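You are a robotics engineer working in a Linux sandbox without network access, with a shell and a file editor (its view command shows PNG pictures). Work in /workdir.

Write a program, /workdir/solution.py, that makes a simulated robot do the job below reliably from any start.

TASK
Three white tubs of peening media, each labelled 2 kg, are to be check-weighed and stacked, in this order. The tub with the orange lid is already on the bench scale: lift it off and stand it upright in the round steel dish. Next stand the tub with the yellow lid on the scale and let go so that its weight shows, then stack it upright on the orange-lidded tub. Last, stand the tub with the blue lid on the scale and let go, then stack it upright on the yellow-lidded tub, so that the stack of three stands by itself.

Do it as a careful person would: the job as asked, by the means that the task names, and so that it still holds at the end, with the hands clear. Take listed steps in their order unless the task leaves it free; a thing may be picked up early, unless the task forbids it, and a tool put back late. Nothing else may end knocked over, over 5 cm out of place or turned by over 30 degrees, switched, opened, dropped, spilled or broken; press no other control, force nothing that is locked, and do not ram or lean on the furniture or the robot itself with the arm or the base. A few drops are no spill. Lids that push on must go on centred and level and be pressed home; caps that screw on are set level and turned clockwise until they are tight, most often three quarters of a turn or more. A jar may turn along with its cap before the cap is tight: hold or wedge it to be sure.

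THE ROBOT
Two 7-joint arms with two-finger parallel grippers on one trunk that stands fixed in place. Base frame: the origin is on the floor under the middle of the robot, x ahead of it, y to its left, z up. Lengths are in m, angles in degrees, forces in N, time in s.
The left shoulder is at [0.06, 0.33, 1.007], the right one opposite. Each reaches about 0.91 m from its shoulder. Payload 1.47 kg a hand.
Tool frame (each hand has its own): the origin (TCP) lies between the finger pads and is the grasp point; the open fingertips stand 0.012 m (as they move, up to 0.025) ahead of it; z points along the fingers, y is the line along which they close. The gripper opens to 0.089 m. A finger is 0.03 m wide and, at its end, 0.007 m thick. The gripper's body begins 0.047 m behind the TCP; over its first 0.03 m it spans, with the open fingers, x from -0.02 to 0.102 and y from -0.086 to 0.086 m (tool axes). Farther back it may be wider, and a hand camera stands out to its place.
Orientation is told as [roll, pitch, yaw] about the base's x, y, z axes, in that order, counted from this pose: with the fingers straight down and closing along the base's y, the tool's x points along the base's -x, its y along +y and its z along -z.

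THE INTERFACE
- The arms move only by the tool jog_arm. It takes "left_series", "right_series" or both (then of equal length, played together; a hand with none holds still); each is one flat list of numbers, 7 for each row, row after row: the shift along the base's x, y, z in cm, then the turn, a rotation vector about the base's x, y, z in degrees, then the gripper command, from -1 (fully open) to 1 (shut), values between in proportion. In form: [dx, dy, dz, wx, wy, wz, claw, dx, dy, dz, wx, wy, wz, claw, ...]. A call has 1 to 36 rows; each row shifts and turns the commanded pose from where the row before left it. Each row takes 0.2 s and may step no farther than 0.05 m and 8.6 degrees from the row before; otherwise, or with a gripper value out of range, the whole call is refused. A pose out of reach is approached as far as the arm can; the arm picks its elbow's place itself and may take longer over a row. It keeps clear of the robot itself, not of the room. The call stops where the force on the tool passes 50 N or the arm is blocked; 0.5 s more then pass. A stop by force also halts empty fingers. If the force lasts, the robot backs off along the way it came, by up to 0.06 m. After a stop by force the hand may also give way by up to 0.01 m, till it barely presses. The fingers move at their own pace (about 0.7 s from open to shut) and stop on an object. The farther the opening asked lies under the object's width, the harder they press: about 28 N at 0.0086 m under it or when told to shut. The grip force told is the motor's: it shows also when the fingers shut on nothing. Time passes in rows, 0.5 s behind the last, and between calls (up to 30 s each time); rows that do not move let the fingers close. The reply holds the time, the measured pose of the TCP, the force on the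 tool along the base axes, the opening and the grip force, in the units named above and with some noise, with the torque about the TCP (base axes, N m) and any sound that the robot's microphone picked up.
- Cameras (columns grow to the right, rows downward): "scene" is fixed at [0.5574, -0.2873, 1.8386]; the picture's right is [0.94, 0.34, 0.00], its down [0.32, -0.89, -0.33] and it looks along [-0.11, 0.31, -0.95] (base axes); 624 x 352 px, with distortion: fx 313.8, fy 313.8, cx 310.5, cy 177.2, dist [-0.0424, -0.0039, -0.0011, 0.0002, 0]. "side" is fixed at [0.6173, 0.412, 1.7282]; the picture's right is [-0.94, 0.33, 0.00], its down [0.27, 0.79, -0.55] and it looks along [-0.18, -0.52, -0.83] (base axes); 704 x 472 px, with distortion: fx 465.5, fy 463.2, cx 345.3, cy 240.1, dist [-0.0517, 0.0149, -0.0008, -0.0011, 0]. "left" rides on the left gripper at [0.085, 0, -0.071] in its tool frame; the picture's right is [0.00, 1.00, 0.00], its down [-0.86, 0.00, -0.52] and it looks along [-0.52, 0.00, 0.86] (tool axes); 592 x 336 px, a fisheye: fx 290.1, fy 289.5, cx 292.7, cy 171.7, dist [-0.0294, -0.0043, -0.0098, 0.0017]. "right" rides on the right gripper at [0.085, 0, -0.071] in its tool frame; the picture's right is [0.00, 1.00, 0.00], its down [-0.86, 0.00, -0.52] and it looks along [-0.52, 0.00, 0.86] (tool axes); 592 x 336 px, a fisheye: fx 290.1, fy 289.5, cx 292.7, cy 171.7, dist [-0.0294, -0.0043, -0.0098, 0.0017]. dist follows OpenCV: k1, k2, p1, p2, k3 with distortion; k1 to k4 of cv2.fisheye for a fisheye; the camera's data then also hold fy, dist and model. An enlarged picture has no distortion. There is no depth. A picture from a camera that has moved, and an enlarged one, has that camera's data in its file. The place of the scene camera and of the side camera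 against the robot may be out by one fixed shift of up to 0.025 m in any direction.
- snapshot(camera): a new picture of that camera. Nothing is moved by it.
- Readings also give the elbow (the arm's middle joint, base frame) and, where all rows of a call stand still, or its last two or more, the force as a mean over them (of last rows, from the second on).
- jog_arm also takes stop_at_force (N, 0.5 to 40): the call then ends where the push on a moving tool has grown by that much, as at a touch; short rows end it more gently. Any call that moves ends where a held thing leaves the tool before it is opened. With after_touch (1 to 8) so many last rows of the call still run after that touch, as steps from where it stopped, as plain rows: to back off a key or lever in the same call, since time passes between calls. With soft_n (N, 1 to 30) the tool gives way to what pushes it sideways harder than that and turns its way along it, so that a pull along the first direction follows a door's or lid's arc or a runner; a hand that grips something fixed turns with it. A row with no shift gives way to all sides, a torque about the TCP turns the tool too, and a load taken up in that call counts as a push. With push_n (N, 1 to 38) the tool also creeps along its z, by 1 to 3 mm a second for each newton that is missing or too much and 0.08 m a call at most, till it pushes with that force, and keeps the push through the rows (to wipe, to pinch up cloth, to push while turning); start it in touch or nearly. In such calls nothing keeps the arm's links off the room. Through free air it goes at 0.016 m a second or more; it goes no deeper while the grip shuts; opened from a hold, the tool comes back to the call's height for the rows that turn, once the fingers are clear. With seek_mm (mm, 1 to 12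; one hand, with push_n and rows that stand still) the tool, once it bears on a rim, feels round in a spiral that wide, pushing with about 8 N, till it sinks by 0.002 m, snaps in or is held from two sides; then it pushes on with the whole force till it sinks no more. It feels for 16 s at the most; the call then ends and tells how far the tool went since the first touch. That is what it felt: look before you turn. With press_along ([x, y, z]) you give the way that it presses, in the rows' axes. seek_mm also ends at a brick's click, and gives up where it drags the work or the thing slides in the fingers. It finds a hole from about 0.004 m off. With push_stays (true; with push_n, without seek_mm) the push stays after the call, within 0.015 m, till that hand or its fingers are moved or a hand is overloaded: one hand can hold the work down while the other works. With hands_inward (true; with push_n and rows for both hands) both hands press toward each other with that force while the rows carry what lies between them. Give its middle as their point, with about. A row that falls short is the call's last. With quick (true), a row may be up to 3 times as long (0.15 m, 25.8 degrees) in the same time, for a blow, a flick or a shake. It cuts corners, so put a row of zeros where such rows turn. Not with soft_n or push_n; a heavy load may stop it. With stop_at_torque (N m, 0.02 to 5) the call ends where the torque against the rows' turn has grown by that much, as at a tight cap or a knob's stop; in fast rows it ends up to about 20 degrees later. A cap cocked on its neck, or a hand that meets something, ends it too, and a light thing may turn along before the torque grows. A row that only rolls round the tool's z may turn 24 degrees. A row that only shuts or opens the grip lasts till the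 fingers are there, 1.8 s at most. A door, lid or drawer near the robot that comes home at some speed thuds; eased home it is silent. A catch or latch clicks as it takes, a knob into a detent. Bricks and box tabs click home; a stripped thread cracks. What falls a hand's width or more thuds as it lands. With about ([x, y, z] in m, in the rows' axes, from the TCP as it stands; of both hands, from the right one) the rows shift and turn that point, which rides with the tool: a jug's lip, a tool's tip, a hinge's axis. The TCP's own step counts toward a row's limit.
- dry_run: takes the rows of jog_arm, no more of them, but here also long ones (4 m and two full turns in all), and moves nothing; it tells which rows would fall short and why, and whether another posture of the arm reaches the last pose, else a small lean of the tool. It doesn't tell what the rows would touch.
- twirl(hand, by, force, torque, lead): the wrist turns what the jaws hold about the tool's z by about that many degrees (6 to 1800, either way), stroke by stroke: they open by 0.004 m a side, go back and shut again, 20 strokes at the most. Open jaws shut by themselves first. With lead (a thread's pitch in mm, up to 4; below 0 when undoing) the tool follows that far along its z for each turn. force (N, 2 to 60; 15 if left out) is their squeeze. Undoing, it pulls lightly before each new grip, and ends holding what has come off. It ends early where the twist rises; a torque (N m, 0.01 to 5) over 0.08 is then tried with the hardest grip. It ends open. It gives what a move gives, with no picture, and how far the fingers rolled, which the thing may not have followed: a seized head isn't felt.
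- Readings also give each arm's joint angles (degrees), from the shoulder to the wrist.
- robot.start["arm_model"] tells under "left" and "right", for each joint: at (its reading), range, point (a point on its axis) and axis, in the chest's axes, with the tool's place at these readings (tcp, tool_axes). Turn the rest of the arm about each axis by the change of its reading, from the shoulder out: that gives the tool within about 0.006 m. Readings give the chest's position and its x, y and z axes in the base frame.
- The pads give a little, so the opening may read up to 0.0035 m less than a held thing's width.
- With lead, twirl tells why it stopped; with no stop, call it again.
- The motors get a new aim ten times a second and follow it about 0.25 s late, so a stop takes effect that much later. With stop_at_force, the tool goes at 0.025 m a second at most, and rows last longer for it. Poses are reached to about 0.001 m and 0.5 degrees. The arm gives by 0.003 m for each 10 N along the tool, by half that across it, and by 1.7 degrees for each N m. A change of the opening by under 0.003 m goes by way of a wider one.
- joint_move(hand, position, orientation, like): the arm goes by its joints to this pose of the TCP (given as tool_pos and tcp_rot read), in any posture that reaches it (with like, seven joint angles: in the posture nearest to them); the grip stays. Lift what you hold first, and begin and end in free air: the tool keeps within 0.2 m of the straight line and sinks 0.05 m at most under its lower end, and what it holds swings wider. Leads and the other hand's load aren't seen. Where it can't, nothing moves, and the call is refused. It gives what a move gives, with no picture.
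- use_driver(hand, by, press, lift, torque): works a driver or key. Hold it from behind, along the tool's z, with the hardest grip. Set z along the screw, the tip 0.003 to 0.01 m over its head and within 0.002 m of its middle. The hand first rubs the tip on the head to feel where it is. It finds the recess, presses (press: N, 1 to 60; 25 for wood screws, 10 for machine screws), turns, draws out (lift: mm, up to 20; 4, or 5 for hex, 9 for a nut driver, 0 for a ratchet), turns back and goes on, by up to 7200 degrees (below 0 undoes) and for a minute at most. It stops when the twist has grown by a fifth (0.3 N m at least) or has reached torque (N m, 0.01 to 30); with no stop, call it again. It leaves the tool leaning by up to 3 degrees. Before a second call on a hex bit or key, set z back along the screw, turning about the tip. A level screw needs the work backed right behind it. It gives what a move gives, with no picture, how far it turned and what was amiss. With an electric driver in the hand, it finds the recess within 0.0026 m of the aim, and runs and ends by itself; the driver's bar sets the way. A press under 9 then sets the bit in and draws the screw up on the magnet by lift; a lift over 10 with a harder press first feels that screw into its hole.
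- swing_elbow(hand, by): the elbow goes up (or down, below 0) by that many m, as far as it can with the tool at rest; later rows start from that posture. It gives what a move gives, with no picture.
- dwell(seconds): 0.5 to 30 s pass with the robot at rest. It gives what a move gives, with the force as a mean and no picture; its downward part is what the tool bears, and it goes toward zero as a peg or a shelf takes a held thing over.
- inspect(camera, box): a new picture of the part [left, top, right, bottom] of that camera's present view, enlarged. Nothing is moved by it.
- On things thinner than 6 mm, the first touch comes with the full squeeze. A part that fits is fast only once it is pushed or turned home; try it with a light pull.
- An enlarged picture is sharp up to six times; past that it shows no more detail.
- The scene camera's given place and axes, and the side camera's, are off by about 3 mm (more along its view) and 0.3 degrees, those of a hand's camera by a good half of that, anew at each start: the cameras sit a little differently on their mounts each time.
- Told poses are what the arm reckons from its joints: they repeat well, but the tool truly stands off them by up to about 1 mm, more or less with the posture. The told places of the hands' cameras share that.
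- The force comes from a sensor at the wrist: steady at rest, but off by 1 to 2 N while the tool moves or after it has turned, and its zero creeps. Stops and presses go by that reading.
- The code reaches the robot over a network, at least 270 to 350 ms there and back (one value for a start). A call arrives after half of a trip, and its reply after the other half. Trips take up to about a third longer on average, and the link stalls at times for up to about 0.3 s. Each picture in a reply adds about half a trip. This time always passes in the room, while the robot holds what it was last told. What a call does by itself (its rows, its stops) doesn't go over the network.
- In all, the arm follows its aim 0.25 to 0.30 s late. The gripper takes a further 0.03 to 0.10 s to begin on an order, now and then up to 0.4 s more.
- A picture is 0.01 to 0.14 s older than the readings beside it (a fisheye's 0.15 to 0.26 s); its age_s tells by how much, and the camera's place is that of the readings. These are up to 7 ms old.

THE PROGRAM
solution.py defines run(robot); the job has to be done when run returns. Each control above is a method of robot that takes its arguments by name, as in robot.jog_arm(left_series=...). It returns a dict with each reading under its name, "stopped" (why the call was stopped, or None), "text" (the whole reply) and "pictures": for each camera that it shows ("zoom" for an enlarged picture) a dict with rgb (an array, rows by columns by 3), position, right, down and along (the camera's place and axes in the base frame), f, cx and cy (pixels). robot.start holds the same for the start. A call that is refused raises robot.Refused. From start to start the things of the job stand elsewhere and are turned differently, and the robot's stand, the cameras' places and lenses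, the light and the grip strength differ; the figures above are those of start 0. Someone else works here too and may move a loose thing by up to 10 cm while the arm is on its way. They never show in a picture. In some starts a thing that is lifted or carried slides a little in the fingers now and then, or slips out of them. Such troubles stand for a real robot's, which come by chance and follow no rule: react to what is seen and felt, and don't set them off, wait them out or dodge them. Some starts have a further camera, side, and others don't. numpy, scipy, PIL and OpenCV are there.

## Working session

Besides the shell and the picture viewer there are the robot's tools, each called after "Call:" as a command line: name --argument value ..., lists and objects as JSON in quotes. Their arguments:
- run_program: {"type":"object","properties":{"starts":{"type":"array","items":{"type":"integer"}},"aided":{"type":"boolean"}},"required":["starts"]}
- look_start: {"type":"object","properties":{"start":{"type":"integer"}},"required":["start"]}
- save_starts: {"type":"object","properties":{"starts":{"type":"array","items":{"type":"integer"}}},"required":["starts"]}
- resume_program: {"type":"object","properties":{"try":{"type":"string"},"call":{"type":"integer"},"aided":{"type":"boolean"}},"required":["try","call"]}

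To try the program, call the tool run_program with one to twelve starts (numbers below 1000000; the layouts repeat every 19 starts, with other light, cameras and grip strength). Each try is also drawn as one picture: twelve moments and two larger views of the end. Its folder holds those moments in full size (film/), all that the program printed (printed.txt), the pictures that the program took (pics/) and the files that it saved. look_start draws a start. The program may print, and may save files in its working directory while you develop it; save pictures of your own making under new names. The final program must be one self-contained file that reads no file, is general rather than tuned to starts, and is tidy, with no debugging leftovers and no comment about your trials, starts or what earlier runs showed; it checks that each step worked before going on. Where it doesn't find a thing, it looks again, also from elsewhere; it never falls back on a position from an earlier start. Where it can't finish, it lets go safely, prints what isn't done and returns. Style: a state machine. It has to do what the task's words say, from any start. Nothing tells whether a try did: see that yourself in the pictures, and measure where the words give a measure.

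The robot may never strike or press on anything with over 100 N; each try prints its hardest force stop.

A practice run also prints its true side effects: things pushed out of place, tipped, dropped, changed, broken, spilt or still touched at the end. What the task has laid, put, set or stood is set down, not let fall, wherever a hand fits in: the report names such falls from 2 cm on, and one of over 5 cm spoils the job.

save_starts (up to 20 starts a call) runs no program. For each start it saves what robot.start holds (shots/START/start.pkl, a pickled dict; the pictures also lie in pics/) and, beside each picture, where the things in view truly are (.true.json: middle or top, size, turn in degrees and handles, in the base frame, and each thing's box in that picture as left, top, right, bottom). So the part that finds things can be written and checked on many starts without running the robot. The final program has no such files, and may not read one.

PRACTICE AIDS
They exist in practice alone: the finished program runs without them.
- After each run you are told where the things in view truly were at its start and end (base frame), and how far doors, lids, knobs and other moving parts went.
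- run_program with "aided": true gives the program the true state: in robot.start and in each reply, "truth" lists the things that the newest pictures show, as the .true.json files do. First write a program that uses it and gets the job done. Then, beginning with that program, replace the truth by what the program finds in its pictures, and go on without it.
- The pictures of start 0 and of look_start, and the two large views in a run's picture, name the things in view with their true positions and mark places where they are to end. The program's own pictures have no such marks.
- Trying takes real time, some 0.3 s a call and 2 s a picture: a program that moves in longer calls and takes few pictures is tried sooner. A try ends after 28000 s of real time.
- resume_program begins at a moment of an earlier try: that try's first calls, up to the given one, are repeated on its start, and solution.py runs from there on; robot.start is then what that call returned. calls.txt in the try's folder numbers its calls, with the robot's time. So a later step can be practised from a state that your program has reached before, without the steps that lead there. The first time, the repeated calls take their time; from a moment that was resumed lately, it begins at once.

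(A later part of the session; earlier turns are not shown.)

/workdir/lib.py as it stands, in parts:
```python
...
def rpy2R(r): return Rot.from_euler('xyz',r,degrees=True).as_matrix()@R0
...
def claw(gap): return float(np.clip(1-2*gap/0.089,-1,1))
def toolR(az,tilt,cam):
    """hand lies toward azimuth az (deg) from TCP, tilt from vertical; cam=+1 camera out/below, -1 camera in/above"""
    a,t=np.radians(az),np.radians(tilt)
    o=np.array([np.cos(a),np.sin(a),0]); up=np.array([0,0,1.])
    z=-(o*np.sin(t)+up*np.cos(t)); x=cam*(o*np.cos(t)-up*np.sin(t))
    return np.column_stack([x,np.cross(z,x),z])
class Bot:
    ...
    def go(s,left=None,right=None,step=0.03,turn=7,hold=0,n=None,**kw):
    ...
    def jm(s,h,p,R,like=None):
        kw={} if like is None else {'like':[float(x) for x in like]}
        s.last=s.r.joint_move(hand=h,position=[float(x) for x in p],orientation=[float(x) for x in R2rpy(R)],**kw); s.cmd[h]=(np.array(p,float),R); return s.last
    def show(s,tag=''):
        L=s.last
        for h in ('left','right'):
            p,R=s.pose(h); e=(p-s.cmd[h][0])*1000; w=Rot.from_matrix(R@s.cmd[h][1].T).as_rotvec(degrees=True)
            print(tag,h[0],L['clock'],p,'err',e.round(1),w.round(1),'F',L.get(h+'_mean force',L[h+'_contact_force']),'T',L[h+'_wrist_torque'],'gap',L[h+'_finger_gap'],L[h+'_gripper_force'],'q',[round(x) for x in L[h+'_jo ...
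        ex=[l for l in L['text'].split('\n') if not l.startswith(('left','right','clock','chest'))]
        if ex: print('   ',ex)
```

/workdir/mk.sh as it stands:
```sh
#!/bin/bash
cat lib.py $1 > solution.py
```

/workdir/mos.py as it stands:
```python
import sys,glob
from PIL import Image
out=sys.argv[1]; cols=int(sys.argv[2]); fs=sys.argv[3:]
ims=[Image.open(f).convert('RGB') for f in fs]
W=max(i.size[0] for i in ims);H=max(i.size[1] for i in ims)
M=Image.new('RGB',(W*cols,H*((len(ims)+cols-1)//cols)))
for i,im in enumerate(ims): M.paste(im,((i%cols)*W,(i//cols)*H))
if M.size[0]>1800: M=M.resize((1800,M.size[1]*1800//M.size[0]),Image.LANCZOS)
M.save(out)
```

```bash
cd /workdir; cat > e3.py <<'E'
def form(c,az,th,off):
    R=toolR(az,th,-1); o=np.array([np.cos(np.radians(az)),np.sin(np.radians(az)),0])
    return np.array(c)+o*off,R
def tr(b,name='coarse steel shot tub'):
    r=b.r.snapshot(camera='left')
    for t in r.get('truth',[]):
        if t['name']==name: print('   truth',t['centre'],t['yaw'],t['tilt'])
def run(robot):
    b=Bot(robot)
    c=np.array([0.53,-0.12,0.979]); up=np.array([0,0,1.])
    def both(c,off=0.0255,g=None,**kw):
        G=() if g is None else (g,)
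        b.go(left=form(c,90,55,off)+G,right=form(c,-90,50,off)+G,**kw)
    both(c,step=0.015,hold=3); b.show('down'); tr(b)
    both(c,g=1,hold=6); b.show('shut'); tr(b)
    both(c+up*0.02,step=0.005,hold=4); b.show('lift'); tr(b)
    robot.snapshot(camera='side')
    b.last=robot.dwell(seconds=10); b.show('dwell'); tr(b)
    both(c+up*0.06,step=0.01); both(c+[0.02,0.18,0.06],step=0.02,hold=3); b.show('carry'); tr(b)
    both(c+[0,0,0.06],step=0.04,hold=3); b.show('back'); tr(b)
    both(c,step=0.01,hold=3); b.show('set'); tr(b)
    both(c,g=-1,hold=3); both(c+up*0.08); tr(b)
E
./mk.sh e3.py
```

```text
(no output)
```

Call:
resume_program --try "runs/004_start2" --call 14 --aided true

```text
start 2: the program ran to its end; ended at 59 s after 19 calls; force stops 0; side effects: none; picture: runs/005_start2/film.png
truly, at the start (base frame, m): coarse steel shot tub middle [0.53, -0.12, 0.928], turned -90.0 degrees; steel parts dish middle [0.55, 0.06, 0.871], turned -90.0 degrees; fine steel shot tub middle [0.55, 0.2, 0.91], turned -90.0 degrees; bench scale middle [0.53, -0.12, 0.859], turned -90.0 degrees; ceramic bead tub middle [0.54, -0.28, 0.91], turned -90.0 degrees; bench scale tare button middle [0.444, -0.175, 0.869], slid to -0.0 (shut 0.0, open 0.002)
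truly, at the end (base frame, m): coarse steel shot tub middle [0.53, -0.12, 0.928], turned -90.0 degrees; steel parts dish middle [0.55, 0.06, 0.871], turned -90.0 degrees; fine steel shot tub middle [0.55, 0.2, 0.91], turned -90.0 degrees; bench scale middle [0.53, -0.12, 0.859], turned -90.0 degrees; ceramic bead tub middle [0.54, -0.28, 0.91], turned -90.0 degrees; bench scale tare button middle [0.444, -0.175, 0.869], slid to -0.0 (shut 0.0, open 0.002); finished parts tray middle [0.713, 0.01, 0.861], turned -90.0 degrees; matt gear middle [0.738, 0.042, 0.859], turned -59.0 degrees; matt gear middle [0.74, 0.102, 0.859], turned -90.0 degrees; bearing ring middle [0.688, 0.237, 0.86], turned -72.0 degrees; test disc middle [0.753, -0.436, 0.856], turned -105.0 degrees; bright gear middle [0.742, 0.212, 0.859], turned -21.0 degrees; test disc middle [0.717, -0.485, 0.856], turned -93.0 degrees
truly, parts that move: bench scale tare button slides from 0 (shut) to 2 (open) mm: -0 at the start, -0 to -0 on the way, -0 at the end
 0.5296 -0.1448  0.9786] err [-0.4  0.7 -0.4] [ 0.3 -0.1 -0.2] F [0.66, 0.14, 0.35] T [-0.1, 0.06, 0.08] gap 0.0889 0.1 q [50, 7, -50, 120, 61, 71, -119]
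   truth [0.53, -0.12, 0.928] -90.0 0
shut l 25.4 [ 0.5295 -0.095   0.9792] err [-0.5 -0.5  0.2] [ 0.  -0.1  0.2] F [-0.46, 0.95, -0.82] T [-0.17, -0.08, 0.07] gap 0.079 27.7 q [31, 17, 0, 108, 72, 48, -108]
shut r 25.4 [ 0.5298 -0.1449  0.9787] err [-0.2  0.6 -0.3] [ 0.3 -0.1 -0.2] F [0.62, 0.1, 0.5] T [-0.06, 0.07, 0.05] gap 0.0794 27.4 q [50, 7, -50, 120, 61, 71, -119]
   truth [0.53, -0.12, 0.928] -90.0 0
lift l 29.4 [ 0.5293 -0.0948  0.9985] err [-0.7 -0.3 -0.5] [ 0.  -0.1  0.2] F [-1.09, -0.2, -10.44] T [0.11, -0.04, 0.01] gap 0.079 27.5 q [31, 16, 0, 107, 70, 49, -105]
lift r 29.4 [ 0.5296 -0.145   0.9983] err [-0.4  0.5 -0.7] [-0.1 -0.1 -0.3] F [1.07, 1.38, -10.53] T [-0.31, 0.03, 0.02] gap 0.0794 27.5 q [50, 5, -50, 119, 58, 71, -116]
   truth [0.53, -0.12, 0.947] -90.0 0
dwell l 41.3 [ 0.5292 -0.0949  0.9986] err [-0.8 -0.4 -0.4] [-0.1 -0.1  0.2] F [-1.1, -0.74, -11.71] T [0.08, -0.01, 0.16] gap 0.079 28.0 q [31, 16, 0, 107, 70, 49, -105]
dwell r 41.3 [ 0.5296 -0.1451  0.9982] err [-0.4  0.4 -0.8] [-0.1 -0.1 -0.3] F [1.43, 1.94, -9.19] T [-0.38, 0.02, -0.13] gap 0.0794 27.5 q [50, 5, -50, 119, 58, 71, -116]
   truth [0.53, -0.119, 0.947] -90.0 1
carry l 47.0 [0.5496 0.0852 1.0388] err [-0.4 -0.3 -0.2] [-0.1 -0.1  0.2] F [-0.52, -0.15, -13.31] T [0.04, -0.04, 0.01] gap 0.079 27.4 q [17, 6, -10, 112, 62, 69, -110]
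carry r 47.0 [0.5497 0.0351 1.0384] err [-0.3  0.6 -0.6] [-0.  -0.1 -0.3] F [0.75, 1.62, -7.54] T [-0.19, 0.03, 0.06] gap 0.0794 27.8 q [60, 15, -41, 104, 66, 63, -100]
   truth [0.55, 0.061, 0.988] -90.0 1
back l 50.0 [ 0.5296 -0.0945  1.0383] err [-0.4  0.  -0.7] [-0.1  0.1  0.3] F [0.56, -0.97, -11.51] T [0.04, 0.08, 0.05] gap 0.079 27.8 q [34, 13, -5, 105, 67, 51, -100]
back r 50.0 [ 0.5301 -0.1446  1.0378] err [ 0.1  0.9 -1.2] [ 0.3  0.1 -0.1] F [-0.27, 1.02, -9.1] T [-0.28, -0.07, 0.12] gap 0.0794 27.7 q [49, 1, -48, 115, 55, 73, -110]
   truth [0.53, -0.119, 0.987] -90.0 1
set l 53.2 [ 0.5295 -0.0949  0.9796] err [-0.5 -0.4  0.6] [-0.3  0.1  0.2] F [0.43, -1.35, -11.58] T [0.0, 0.08, 0.06] gap 0.079 27.7 q [34, 17, -3, 108, 73, 48, -108]
set r 53.2 [ 0.5298 -0.1451  0.979 ] err [-0.2  0.4  0. ] [ 0.4  0.1 -0.2] F [-0.04, 2.61, -7.15] T [-0.18, -0.11, 0.0] gap 0.0794 28.1 q [47, 7, -47, 120, 61, 71, -119]
   truth [0.53, -0.119, 0.928] -90.0 1
   truth [0.53, -0.12, 0.928] -90.0 0
```

```bash
cd /workdir; ls runs/005_start2/pics; python3 mos.py pics/z.png 3 $(ls runs/005_start2/pics/*left.png | sed -n '2p;4p;6p') $(ls runs/005_start2/pics/*side.png | tail -1) runs/005_start2/film/07* runs/005_start2/film/09*
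```

```text
021_left.json
021_left.png
023_left.json
023_left.png
026_left.json
026_left.png
027_side.json
027_side.png
030_left.json
030_left.png
034_left.json
034_left.png
036_left.json
036_left.png
039_left.json
039_left.png
043_left.json
043_left.png
```

View /workdir/pics/z.png

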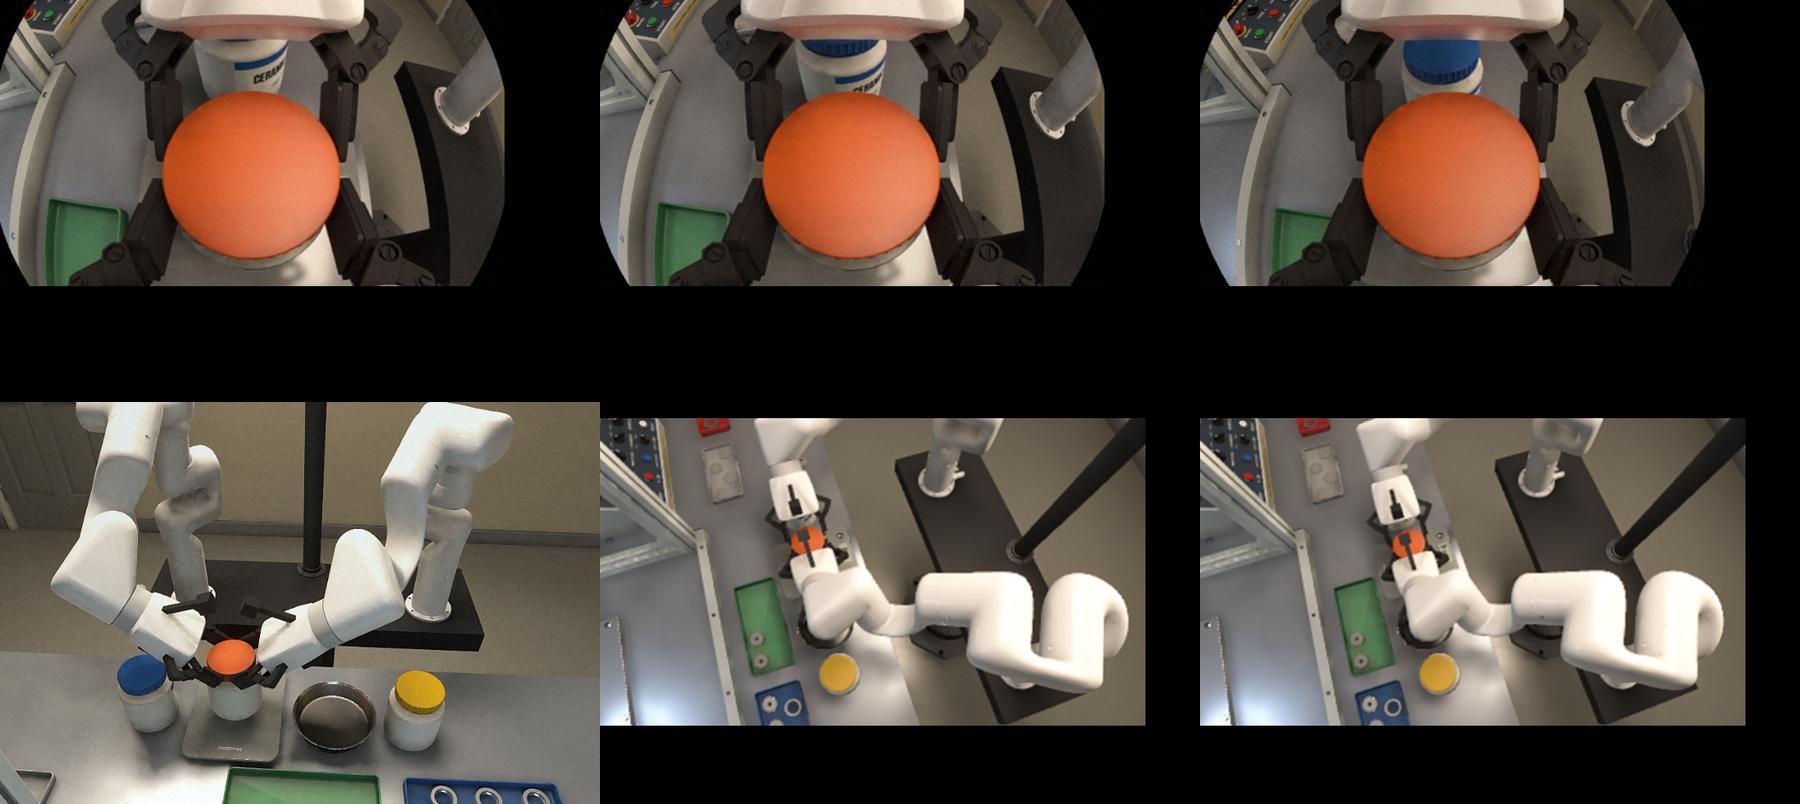

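```bash
cd /workdir; cat > e4.py <<'E'
def run(robot):
    b=Bot(robot)
    # look at the room
    b.go(left=([0.40,0.25,1.25],toolR(180,110,-1)@np.eye(3)) if False else ([0.35,0.25,1.28],rpy2R([0,0,0])))
    b.jm('right',[0.36,-0.28,1.05],toolR(180,85,-1)); b.show()
    robot.snapshot(camera='right')
    b.go(right=([0.40,-0.28,0.90],toolR(180,100,-1)),hold=3); b.show()
    robot.inspect(camera='right',box=[200,0,390,230])
    b.go(right=([0.36,-0.2,1.2],toolR(180,115,-1)),hold=3); b.show()
    robot.snapshot(camera='right')
    b.go(right=([0.36,-0.2,1.35],toolR(180,135,-1)),hold=3); b.show()
    robot.snapshot(camera='right')
    b.jm('right',[0.54,-0.28,1.15],rpy2R([0,0,0]))
    b.go(right=([0.54,-0.28,1.0],None),hold=2)
    for d in (-0.002,0.001,0.004,0.01,0.016,0.019,0.022,0.025,0.028,0.031):
        b.go(right=([0.54,-0.28,0.97+0.015-d],None),step=0.005,hold=2)
        f=b.last['right_mean force']
        b.go(right=(None,None,0.3),hold=4)
        print(d,f,b.last['right_mean force'],b.last['right_finger_gap'],b.last['right_gripper_force'])
        b.go(right=(None,None,-1),hold=3)
E
./mk.sh e4.py
```

```text
(no output)
```

Call:
run_program --starts '[2]'

```text
start 2: the program crashed; ended at 2 s after 2 calls; force stops 0; side effects: none; picture: runs/006_start2/film.png
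truly, at the start (base frame, m): coarse steel shot tub middle [0.53, -0.12, 0.928], turned -90.0 degrees; steel parts dish middle [0.55, 0.06, 0.871], turned -90.0 degrees; fine steel shot tub middle [0.55, 0.2, 0.91], turned -90.0 degrees; bench scale middle [0.53, -0.12, 0.859], turned -90.0 degrees; ceramic bead tub middle [0.54, -0.28, 0.91], turned -90.0 degrees; bench scale tare button middle [0.444, -0.175, 0.869], slid to -0.0 (shut 0.0, open 0.002)
truly, at the end (base frame, m): coarse steel shot tub middle [0.53, -0.12, 0.928], turned -90.0 degrees; steel parts dish middle [0.55, 0.06, 0.871], turned -90.0 degrees; fine steel shot tub middle [0.55, 0.2, 0.91], turned -90.0 degrees; bench scale middle [0.53, -0.12, 0.859], turned -90.0 degrees; ceramic bead tub middle [0.54, -0.28, 0.91], turned -90.0 degrees; bench scale tare button middle [0.444, -0.175, 0.869], slid to -0.0 (shut 0.0, open 0.002)
truly, parts that move: bench scale tare button slides from 0 (shut) to 2 (open) mm: -0 at the start, -0 to -0 on the way, -0 at the end
Traceback (most recent call last):
  File "solution.py", line 52, in run
    b.jm('right',[0.36,-0.28,1.05],toolR(180,85,-1)); b.show()
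    ~~~~^^^^^^^^^^^^^^^^^^^^^^^^^^^^^^^^^^^^^^^^^^^^
  File "solution.py", line 40, in jm
    s.last=s.r.joint_move(hand=h,position=[float(x) for x in p],orientation=[float(x) for x in R2rpy(R)],**kw); s.cmd[h]=(np.array(p,float),R); return s.last
           ~~~~~~~~~~~~~~^^^^^^^^^^^^^^^^^^^^^^^^^^^^^^^^^^^^^^^^^^^^^^^^^^^^^^^^^^^^^^^^^^^^^^^^^^^^^^^^^^^^^
Refused: it found no way there; nothing moved
```

```bash
cd /workdir; python3 - <<'E'
s=open('e4.py').read()
a=s.index("    # look at"); b=s.index("    b.go(right=([0.54,-0.28,1.0]")
s=s[:a]+'''    b.go(left=([0.35,0.3,1.28],rpy2R([0,0,0])))
    b.go(right=([0.45,-0.35,1.25],toolR(-110,45,-1)))
    b.go(right=([0.47,-0.35,1.35],toolR(-130,110,-1)),hold=3); b.show()
    robot.snapshot(camera='right')
    b.go(right=([0.44,-0.46,1.1],toolR(-120,90,-1)))
    b.go(right=([0.44,-0.46,0.925],toolR(-120,90,-1)),hold=3); b.show()
    robot.inspect(camera='right',box=[210,20,380,190])
    b.go(right=([0.44,-0.46,1.15],None))
    b.go(right=([0.54,-0.28,1.15],rpy2R([0,0,0])))
'''+s[b:]
open('e4.py','w').write(s)
E
./mk.sh e4.py
```

```text
(no output)
```

Call:
run_program --starts '[2]' --aided true

```text
start 2: the program ran to its end; ended at 85 s after 40 calls; force stops 0; side effects: none; picture: runs/007_start2/film.png
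truly, at the start (base frame, m): coarse steel shot tub middle [0.53, -0.12, 0.928], turned -90.0 degrees; steel parts dish middle [0.55, 0.06, 0.871], turned -90.0 degrees; fine steel shot tub middle [0.55, 0.2, 0.91], turned -90.0 degrees; bench scale middle [0.53, -0.12, 0.859], turned -90.0 degrees; ceramic bead tub middle [0.54, -0.28, 0.91], turned -90.0 degrees; bench scale tare button middle [0.444, -0.175, 0.869], slid to -0.0 (shut 0.0, open 0.002)
truly, at the end (base frame, m): coarse steel shot tub middle [0.53, -0.12, 0.928], turned -90.0 degrees; steel parts dish middle [0.55, 0.06, 0.871], turned -90.0 degrees; fine steel shot tub middle [0.55, 0.2, 0.91], turned -90.0 degrees; bench scale middle [0.53, -0.12, 0.859], turned -90.0 degrees; ceramic bead tub middle [0.54, -0.28, 0.91], turned -90.0 degrees; bench scale tare button middle [0.444, -0.175, 0.869], slid to -0.0 (shut 0.0, open 0.002); test disc middle [0.753, -0.436, 0.856], turned -105.0 degrees; test disc middle [0.717, -0.485, 0.856], turned -93.0 degrees; test disc tray middle [0.735, -0.51, 0.859], turned -90.0 degrees; test disc middle [0.753, -0.534, 0.856], turned -81.0 degrees; finished parts tray middle [0.713, 0.01, 0.861], turned -90.0 degrees; test disc middle [0.717, -0.583, 0.856], turned -69.0 degrees; matt gear middle [0.738, 0.042, 0.859], turned -59.0 degrees; matt gear middle [0.74, 0.102, 0.859], turned -90.0 degrees
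truly, parts that move: bench scale tare button slides from 0 (shut) to 2 (open) mm: -0 at the start, -0 to -0 on the way, -0 at the end
 l 9.8 [0.3495 0.3003 1.2802] err [-0.5  0.3  0.2] [-0.1 -0.1 -0.1] F [0.03, 0.1, -0.19] T [-0.03, -0.02, 0.0] gap 0.0889 0.0 q [37, -22, -19, 83, -8, 118, -164]
 r 9.8 [ 0.4703 -0.3496  1.3502] err [0.3 0.4 0.2] [ 0.3 -0.1 -0.1] F [0.73, 0.18, 0.63] T [-0.07, 0.04, 0.01] gap 0.0889 0.2 q [42, -55, -44, 132, 82, 42, -108]
 l 15.9 [0.3495 0.3002 1.2802] err [-0.5  0.2  0.2] [-0.1 -0.1 -0.1] F [0.04, 0.03, -0.29] T [-0.02, -0.02, 0.0] gap 0.0889 0.0 q [37, -22, -19, 83, -8, 118, -164]
 r 15.9 [ 0.4403 -0.4595  0.9244] err [ 0.3  0.5 -0.6] [0.  0.1 0.2] F [0.54, 0.15, 0.2] T [-0.09, 0.05, 0.08] gap 0.0889 0.0 q [58, -60, -108, 132, 32, 64, -127]
-0.002 [0.09, 0.11, -0.24] [-1.1, 0.14, 10.71] 0.0315 3.2
0.001 [0.11, -0.13, 0.03] [-1.54, -3.05, 16.28] 0.0319 4.8
0.004 [-0.13, 0.11, -0.29] [-0.4, -0.27, 0.19] 0.0813 28.4
0.01 [-0.07, -0.11, -0.34] [-0.1, 0.0, -0.16] 0.0813 27.6
0.016 [0.16, 0.2, -0.14] [-0.04, -0.02, -0.02] 0.0813 28.4
0.019 [-0.16, 0.01, -0.04] [-0.25, 0.11, 0.04] 0.0813 27.1
0.022 [-0.03, 0.05, -0.28] [-0.02, -0.1, -0.06] 0.0809 28.1
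0.025 [0.01, -0.02, -0.15] [0.01, -0.2, -0.1] 0.0809 27.8
0.028 [0.04, -0.06, -0.25] [-1.92, -1.08, 4.79] 0.0813 27.9
0.031 [0.07, 0.02, -0.12] [-1.36, -0.78, 3.45] 0.084 27.5
```

```bash
cd /workdir; ls runs/007_start2/pics; cat > t2.py <<'E'
import cv2,json,numpy as np,glob
f=glob.glob('runs/007_start2/pics/*zoom.png')[0]
im=cv2.imread(f); c=json.load(open(f[:-3]+'json'))
C=np.array([0.54,-0.28,0]); v=C-c['position']; v[2]=0; v/=np.linalg.norm(v); e=np.array([v[1],-v[0],0])
X,Z=np.meshgrid(np.arange(-0.07,0.07,0.0002),np.arange(0.135,-0.02,-0.0002))
P=C+X[...,None]*e+(Z[...,None]+0.85)*np.array([0,0,1])-c['position']
u=c['f']*(P@c['right'])/(P@c['along'])+c['cx'];v=c['f']*(P@c['down'])/(P@c['along'])+c['cy']
o=cv2.remap(im,u.astype('f4'),v.astype('f4'),cv2.INTER_CUBIC)
for x in range(-7,7,1):
    k=int((x/100+0.07)/0.0002); cv2.line(o,(k,0),(k,999),(0,255,0),1); cv2.putText(o,str(x),(k,12),0,0.45,(0,0,255))
for z in range(-2,14,1):
    k=int((0.135-z/100)/0.0002); cv2.line(o,(0,k),(999,k),(0,255,0),1); cv2.putText(o,str(z),(0,k),0,0.45,(0,0,255))
cv2.imwrite('pics/a.png',o)
E
python3 t2.py; python3 mos.py pics/z.png 2 pics/a.png $(ls runs/007_start2/pics/*right.png|tail -1)
```

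```text
000_left.json
000_left.png
000_right.json
000_right.png
000_scene.json
000_scene.png
000_side.json
000_side.png
005_right.json
005_right.png
009_zoom.json
009_zoom.png
```

View /workdir/pics/z.png

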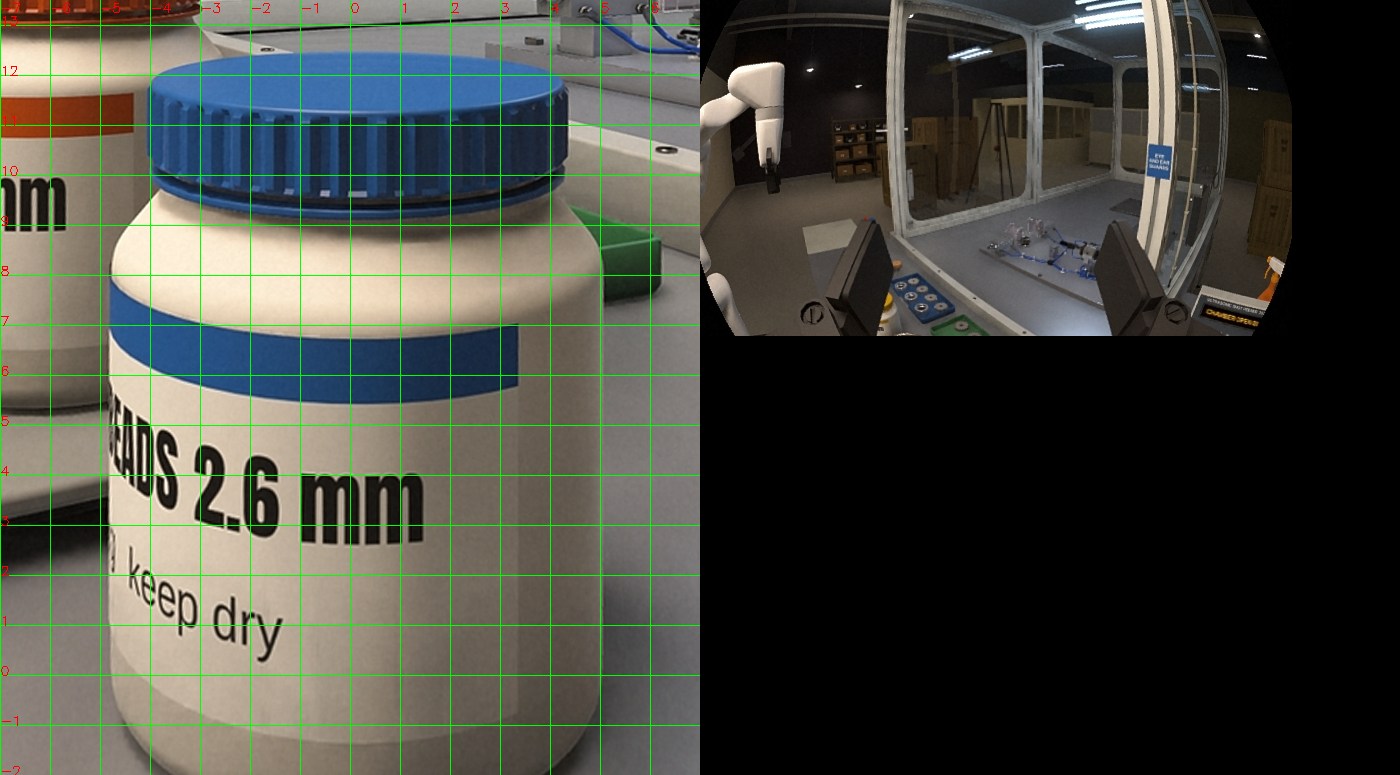

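```bash
cd /workdir; cat > e5.py <<'E'
def form(top,az,th,back,depth=0.008,up=0):
    R=toolR(az,th,-1); o=np.array([np.cos(np.radians(az)),np.sin(np.radians(az)),0])
    corner=R@np.array([0.015,0,0.016])
    return np.array(top)+o*back+[0,0,up-depth]-corner,R
def tr(b,name='coarse steel shot tub'):
    r=b.r.snapshot(camera='left')
    for t in r.get('truth',[]):
        if t['name']==name: return t['centre'],t['yaw'],t['tilt']
def s(b):
    L=b.last
    return ' '.join(str(x) for h in ('left','right') for x in (np.round(L[h+'_mean force'],1),L[h+'_finger_gap'],L[h+'_gripper_force']))
def run(robot):
    b=Bot(robot)
    c=np.array([0.53,-0.12,0.988])
    for azl,thl,azr,thr,back in ((90,55,-90,50,0.012),(120,62,-90,38,0.0135),(135,55,-90,45,0.018)):
        def both(up=0,extra=0,g=None,**kw):
            G=lambda i:() if g is None else (g[i],)
            b.go(left=form(c,azl,thl,back+extra,up=up)+G(0),right=form(c,azr,thr,back+extra,up=up)+G(1),**kw)
        both(0.06,0.03); both(0.06); both(step=0.015,hold=3); print('down',s(b))
        both(g=(1,1),hold=5); print('shut',s(b))
        g0=[b.last[h+'_finger_gap'] for h in ('left','right')]
        both(0.008,step=0.004,hold=3); print('lift',s(b),tr(b))
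        for u in (0.006,0.0025):
            both(0.008,g=[claw(x-u) for x in g0],hold=10); print(u,s(b),tr(b))
        both(0,step=0.004); both(g=(-1,-1),hold=4); t=tr(b); print(t); c[:2]=t[0][:2]; both(0.06,0.03)
E
./mk.sh e5.py
```

```text
(no output)
```

Call:
resume_program --try "runs/004_start2" --call 4 --aided true

```text
start 2: the program ran to its end; ended at 83 s after 42 calls; force stops 0; side effects: none; picture: runs/008_start2/film.png
truly, at the start (base frame, m): coarse steel shot tub middle [0.53, -0.12, 0.928], turned -90.0 degrees; steel parts dish middle [0.55, 0.06, 0.871], turned -90.0 degrees; fine steel shot tub middle [0.55, 0.2, 0.91], turned -90.0 degrees; bench scale middle [0.53, -0.12, 0.859], turned -90.0 degrees; ceramic bead tub middle [0.54, -0.28, 0.91], turned -90.0 degrees; bench scale tare button middle [0.444, -0.175, 0.869], slid to -0.0 (shut 0.0, open 0.002)
truly, at the end (base frame, m): coarse steel shot tub middle [0.533, -0.114, 0.928], turned -90.0 degrees; steel parts dish middle [0.55, 0.06, 0.871], turned -90.0 degrees; fine steel shot tub middle [0.55, 0.2, 0.91], turned -90.0 degrees; bench scale middle [0.53, -0.12, 0.859], turned -90.0 degrees; ceramic bead tub middle [0.54, -0.28, 0.91], turned -90.0 degrees; bench scale tare button middle [0.444, -0.175, 0.869], slid to -0.0 (shut 0.0, open 0.002); finished parts tray middle [0.713, 0.01, 0.861], turned -90.0 degrees; matt gear middle [0.738, 0.042, 0.859], turned -59.0 degrees; matt gear middle [0.74, 0.102, 0.859], turned -90.0 degrees; test disc middle [0.753, -0.436, 0.856], turned -105.0 degrees; test disc middle [0.717, -0.485, 0.856], turned -93.0 degrees; bearing ring middle [0.688, 0.237, 0.86], turned -72.0 degrees; bright gear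 middle [0.742, 0.212, 0.859], turned -21.0 degrees; test disc tray middle [0.735, -0.51, 0.859], turned -90.0 degrees
truly, parts that move: bench scale tare button slides from 0 (shut) to 2 (open) mm: -0 at the start, -0 to -0 on the way, -0 at the end
down [-0.3  0.9 -0.9] 0.0889 0.1 [0.6 0.3 0.4] 0.0889 0.0
shut [-0.7  1.  -0.8] 0.0768 28.3 [2.2 0.4 0.4] 0.0768 28.1
lift [ -1.6   2.8 -10.6] 0.0768 27.4 [  1.9  -1.8 -10.4] 0.0764 27.3 ([0.531, -0.12, 0.933], -91.0, 0)
0.006 [ -0.2   3.  -10.4] 0.0764 27.4 [  0.5  -1.8 -10.4] 0.0764 28.0 ([0.531, -0.12, 0.93], -91.0, 0)
0.0025 [-0.5  3.  -8.9] 0.0764 8.6 [ 0.1 -2.1 -8. ] 0.0764 8.1 ([0.531, -0.119, 0.928], -91.0, 0)
([0.532, -0.119, 0.928], -91.0, 0)
down [-0.4  1.2 -0.8] 0.0889 0.0 [0.3 0.6 0.3] 0.0889 0.0
shut [-0.5  1.3  0.9] 0.0749 27.7 [0.7 0.4 0.4] 0.0768 27.4
lift [-2.3  1.8 -8.6] 0.0749 27.4 [  2.1  -0.5 -12.3] 0.0764 27.9 ([0.533, -0.12, 0.932], -90.0, 0)
0.006 [ -0.8   2.9 -10.3] 0.0749 27.9 [  0.8  -1.2 -10.7] 0.0764 27.6 ([0.533, -0.119, 0.929], -90.0, 0)
0.0025 [ 0.4  1.8 -6.3] 0.0749 9.0 [ 1.  -1.1 -4.8] 0.0764 9.1 ([0.533, -0.119, 0.928], -90.0, 0)
([0.533, -0.119, 0.928], -90.0, 0)
down [-0.2  1.2 -0.6] 0.0885 0.1 [0.4 0.1 0.1] 0.0889 0.1
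shut [-2.6  3.4 -0.4] 0.0711 28.0 [ 1.6 -1.4  1.9] 0.0707 27.5
lift [-4.2  4.7 -7.2] 0.0692 27.1 [  4.6  -3.1 -10.6] 0.0707 27.8 ([0.534, -0.119, 0.928], -91.0, 0)
0.006 [-4.1  4.6 -7.4] 0.0692 14.5 [  4.7  -3.  -10.3] 0.0707 27.4 ([0.534, -0.12, 0.928], -91.0, 0)
STOPPED stopped in row 4 (right hand): the held thing left the tool; the commanded pose is now the measured one
0.0025 [-1.6  2.7 -2.7] 0.0745 22.2 [ 1.  -1.9 -6.6] 0.0684 0.3 ([0.533, -0.114, 0.928], -90.0, 0)
([0.533, -0.114, 0.928], -90.0, 0)
```

```bash
cd /workdir; cat $(ls -d runs/* | tail -1)/printed.txt | head -12
```

```text
down [-0.3  0.9 -0.9] 0.0889 0.1 [0.6 0.3 0.4] 0.0889 0.0
shut [-0.7  1.  -0.8] 0.0768 28.3 [2.2 0.4 0.4] 0.0768 28.1
lift [ -1.6   2.8 -10.6] 0.0768 27.4 [  1.9  -1.8 -10.4] 0.0764 27.3 ([0.531, -0.12, 0.933], -91.0, 0)
0.006 [ -0.2   3.  -10.4] 0.0764 27.4 [  0.5  -1.8 -10.4] 0.0764 28.0 ([0.531, -0.12, 0.93], -91.0, 0)
0.0025 [-0.5  3.  -8.9] 0.0764 8.6 [ 0.1 -2.1 -8. ] 0.0764 8.1 ([0.531, -0.119, 0.928], -91.0, 0)
([0.532, -0.119, 0.928], -91.0, 0)
down [-0.4  1.2 -0.8] 0.0889 0.0 [0.3 0.6 0.3] 0.0889 0.0
shut [-0.5  1.3  0.9] 0.0749 27.7 [0.7 0.4 0.4] 0.0768 27.4
lift [-2.3  1.8 -8.6] 0.0749 27.4 [  2.1  -0.5 -12.3] 0.0764 27.9 ([0.533, -0.12, 0.932], -90.0, 0)
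0.006 [ -0.8   2.9 -10.3] 0.0749 27.9 [  0.8  -1.2 -10.7] 0.0764 27.6 ([0.533, -0.119, 0.929], -90.0, 0)
0.0025 [ 0.4  1.8 -6.3] 0.0749 9.0 [ 1.  -1.1 -4.8] 0.0764 9.1 ([0.533, -0.119, 0.928], -90.0, 0)
([0.533, -0.119, 0.928], -90.0, 0)
```

```bash
cd /workdir; cat > e6.py <<'E'
def form(top,az,th,back,depth=0.008,up=0):
    R=toolR(az,th,-1); o=np.array([np.cos(np.radians(az)),np.sin(np.radians(az)),0])
    corner=R@np.array([0.015,0,0.016])
    return np.array(top)+o*back+[0,0,up-depth]-corner,R
def tr(b,name='coarse steel shot tub'):
    r=b.r.snapshot(camera='left')
    for t in r.get('truth',[]):
        if t['name']==name: return t['centre'],t['yaw'],t['tilt']
def s(b):
    L=b.last
    return ' '.join(str(x) for h in ('left','right') for x in (np.round(L[h+'_mean force'],1),L[h+'_finger_gap'],L[h+'_gripper_force']))
def run(robot):
    b=Bot(robot)
    c=np.array([0.53,-0.12,0.988])
    for azl,thl,azr,thr,back,push,depth in CASES:
        def both(up=0,extra=0,g=None,**kw):
            G=lambda i:() if g is None else (g[i],)
            b.go(left=form(c,azl,thl,back+extra,depth,up)+G(0),right=form(c,azr,thr,back+extra,depth,up)+G(1),**kw)
        both(0.04,0.01); both(step=0.015,hold=2)
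        both(g=(1,1),hold=5)
        if push: both(0,-push,hold=3)
        print((azl,thl,azr,thr,back,push,depth),'shut',s(b))
        both(0.012,-push,step=0.004,hold=3); t1=tr(b)
        b.last=robot.dwell(seconds=15); print('    ',s(b),t1,tr(b))
        z=tr(b)[0][2]-0.928
        both(0.012-z-0.0005,-push,step=0.004); both(0.012-z-0.0005,0,g=(-1,-1),hold=4); t=tr(b); c[:2]=t[0][:2]; both(0.04,0.01)
CASES=[(90,55,-90,50,0.003,0,0.008),(90,55,-90,50,0.007,0,0.008),(90,55,-90,50,0.012,0,0.008),(90,55,-90,50,0.012,0.003,0.008),(90,55,-90,50,0.012,0,0.013),(105,62,-90,38,0.008,0,0.011),(120,62,-90,38,0.0135,0.003,0.011)]
E
./mk.sh e6.py
```

```text
(no output)
```

Call:
resume_program --try "runs/004_start2" --call 4 --aided true

```text
start 2: the program ran to its end; ended at 230 s after 86 calls; force stops 0; side effects: none; picture: runs/009_start2/film.png
truly, at the start (base frame, m): coarse steel shot tub middle [0.53, -0.12, 0.928], turned -90.0 degrees; steel parts dish middle [0.55, 0.06, 0.871], turned -90.0 degrees; fine steel shot tub middle [0.55, 0.2, 0.91], turned -90.0 degrees; bench scale middle [0.53, -0.12, 0.859], turned -90.0 degrees; ceramic bead tub middle [0.54, -0.28, 0.91], turned -90.0 degrees; bench scale tare button middle [0.444, -0.175, 0.869], slid to -0.0 (shut 0.0, open 0.002)
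truly, at the end (base frame, m): coarse steel shot tub middle [0.535, -0.128, 0.928], turned -91.0 degrees; steel parts dish middle [0.55, 0.06, 0.871], turned -90.0 degrees; fine steel shot tub middle [0.55, 0.2, 0.91], turned -90.0 degrees; bench scale middle [0.53, -0.12, 0.859], turned -90.0 degrees; ceramic bead tub middle [0.54, -0.28, 0.91], turned -90.0 degrees; bench scale tare button middle [0.444, -0.175, 0.869], slid to -0.0 (shut 0.0, open 0.002); finished parts tray middle [0.713, 0.01, 0.861], turned -90.0 degrees; matt gear middle [0.738, 0.042, 0.859], turned -59.0 degrees; matt gear middle [0.74, 0.102, 0.859], turned -90.0 degrees; test disc middle [0.753, -0.436, 0.856], turned -105.0 degrees; test disc middle [0.717, -0.485, 0.856], turned -93.0 degrees; bearing ring middle [0.688, 0.237, 0.86], turned -72.0 degrees; bright gear middle [0.742, 0.212, 0.859], turned -21.0 degrees; test disc tray middle [0.735, -0.51, 0.859], turned -90.0 degrees
truly, parts that move: bench scale tare button slides from 0 (shut) to 2 (open) mm: -0 at the start, -0 to -0 on the way, -0 at the end
(90, 55, -90, 50, 0.003, 0, 0.008) shut [-0.3  0.9 -0.4] 0.0794 27.6 [0.6 0.4 0.6] 0.0794 28.0
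     [-2.1  0.4 -8. ] 0.0794 27.2 [  2.2   0.7 -12.7] 0.0794 28.2 ([0.53, -0.12, 0.939], -90.0, 0) ([0.53, -0.121, 0.939], -90.0, 1)
(90, 55, -90, 50, 0.007, 0, 0.008) shut [-0.2  1.  -0.6] 0.0783 28.1 [0.4 0.3 0.4] 0.0783 27.8
     [-0.8  1.8 -9.2] 0.0783 27.8 [  0.9  -0.5 -11.6] 0.0783 27.3 ([0.532, -0.121, 0.939], -90.0, 0) ([0.532, -0.122, 0.939], -90.0, 1)
(90, 55, -90, 50, 0.012, 0, 0.008) shut [-2.1  2.2  0.7] 0.076 27.8 [-0.6 -1.3  1.9] 0.0764 27.6
     [-2.1  2.6 -7.8] 0.076 27.6 [  2.5  -1.5 -12.9] 0.0764 27.8 ([0.532, -0.123, 0.936], -91.0, 1) ([0.532, -0.124, 0.936], -91.0, 1)
(90, 55, -90, 50, 0.012, 0.003, 0.008) shut [-2.9  6.2  0.2] 0.0756 27.5 [-0.4 -4.1  0.5] 0.0771 27.6
     [-1.5  4.9 -8.4] 0.0756 27.7 [  2.2  -3.9 -12.1] 0.0771 27.7 ([0.533, -0.124, 0.931], -91.0, 1) ([0.533, -0.125, 0.931], -91.0, 1)
(90, 55, -90, 50, 0.012, 0, 0.013) shut [-0.3  1.  -0.4] 0.076 27.9 [0.4 0.4 2.3] 0.0764 28.0
     [  0.    2.1 -11.3] 0.076 27.4 [ 0.4 -0.8 -8.9] 0.0764 27.6 ([0.534, -0.124, 0.939], -92.0, 0) ([0.533, -0.124, 0.939], -92.0, 0)
(105, 62, -90, 38, 0.008, 0, 0.011) shut [-0.7  1.2  1.1] 0.0809 28.0 [1.  0.3 0.5] 0.0783 28.1
     [-3.3  3.  -6.2] 0.0768 27.7 [  3.8  -1.6 -14.4] 0.0783 28.0 ([0.534, -0.127, 0.93], -91.0, 1) ([0.534, -0.127, 0.93], -91.0, 1)
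(120, 62, -90, 38, 0.0135, 0.003, 0.011) shut [-7.1  9.4  4.1] 0.0733 27.4 [ 3.2 -5.9  0.6] 0.0752 27.4
     [-6.   7.4 -6.5] 0.073 27.3 [  6.   -6.1 -14. ] 0.0749 27.2 ([0.535, -0.129, 0.93], -92.0, 1) ([0.535, -0.129, 0.93], -92.0, 1)
```

```bash
cd /workdir; cat $(ls -d runs/* | tail -1)/printed.txt | head -6
```

```text
(90, 55, -90, 50, 0.003, 0, 0.008) shut [-0.3  0.9 -0.4] 0.0794 27.6 [0.6 0.4 0.6] 0.0794 28.0
     [-2.1  0.4 -8. ] 0.0794 27.2 [  2.2   0.7 -12.7] 0.0794 28.2 ([0.53, -0.12, 0.939], -90.0, 0) ([0.53, -0.121, 0.939], -90.0, 1)
(90, 55, -90, 50, 0.007, 0, 0.008) shut [-0.2  1.  -0.6] 0.0783 28.1 [0.4 0.3 0.4] 0.0783 27.8
     [-0.8  1.8 -9.2] 0.0783 27.8 [  0.9  -0.5 -11.6] 0.0783 27.3 ([0.532, -0.121, 0.939], -90.0, 0) ([0.532, -0.122, 0.939], -90.0, 1)
(90, 55, -90, 50, 0.012, 0, 0.008) shut [-2.1  2.2  0.7] 0.076 27.8 [-0.6 -1.3  1.9] 0.0764 27.6
     [-2.1  2.6 -7.8] 0.076 27.6 [  2.5  -1.5 -12.9] 0.0764 27.8 ([0.532, -0.123, 0.936], -91.0, 1) ([0.532, -0.124, 0.936], -91.0, 1)
```

```bash
cd /workdir; cat > e7.py <<'E'
def form(top,az,th,back,depth=0.008,up=0):
    R=toolR(az,th,-1); o=np.array([np.cos(np.radians(az)),np.sin(np.radians(az)),0])
    corner=R@np.array([0.015,0,0.016])
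    return np.array(top)+o*back+[0,0,up-depth]-corner,R
def tr(b,name='coarse steel shot tub'):
    for t in b.last.get('truth',[]):
        if t['name']==name: return t['centre'],t['yaw'],t['tilt']
def s(b):
    L=b.last
    return ' '.join(str(x) for h in ('left','right') for x in (np.round(L[h+'_mean force'],1),L[h+'_finger_gap'],L[h+'_gripper_force']))
def run(robot):
    b=Bot(robot)
    c=np.array([0.53,-0.12,0.988])
    b.go(left=([0.42,0.15,1.2],rpy2R([0,0,45])),right=([0.42,-0.25,1.2],rpy2R([0,0,-45])))
    b.go(left=form(c,90,55,0.08,up=0.12),right=form(c,-90,50,0.08,up=0.12))
    for azl,thl,azr,thr,back,push,depth in CASES:
        def both(up=0,extra=0,g=None,**kw):
            G=lambda i:() if g is None else (g[i],)
            b.go(left=form(c,azl,thl,back+extra,depth,up)+G(0),right=form(c,azr,thr,back+extra,depth,up)+G(1),**kw)
        both(0.04,0.01); both(step=0.015,hold=2)
        both(g=(1,1),hold=5)
        if push: both(0,-push,hold=3)
        zs=[]
        for u in (0.004,0.008,0.012,0.016):
            both(u,-push,step=0.004,hold=3); zs.append(round((tr(b)[0][2]-0.928)*1000))
        print((azl,thl,azr,thr,back,push,depth),zs,s(b))
        z=tr(b)[0][2]-0.928
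        both(0.016-z-0.0005,-push,step=0.004); both(0.016-z-0.0005,0,g=(-1,-1),hold=4); t=tr(b); c[:2]=t[0][:2]; both(0.04,0.01)
CASES=[(90,55,-90,50,0.003,0,0.011),(90,55,-90,50,0.007,0,0.011),(90,55,-90,50,0.012,0,0.008),(90,55,-90,50,0.012,0.003,0.008),(90,55,-90,50,0.012,0,0.013),(105,62,-90,38,0.008,0,0.011),(105,52,-90,48,0.008,0,0.011),(120,62,-90,38,0.0135,0,0.011),(120,52,-90,48,0.0135,0,0.011)]
E
./mk.sh e7.py
```

```text
(no output)
```

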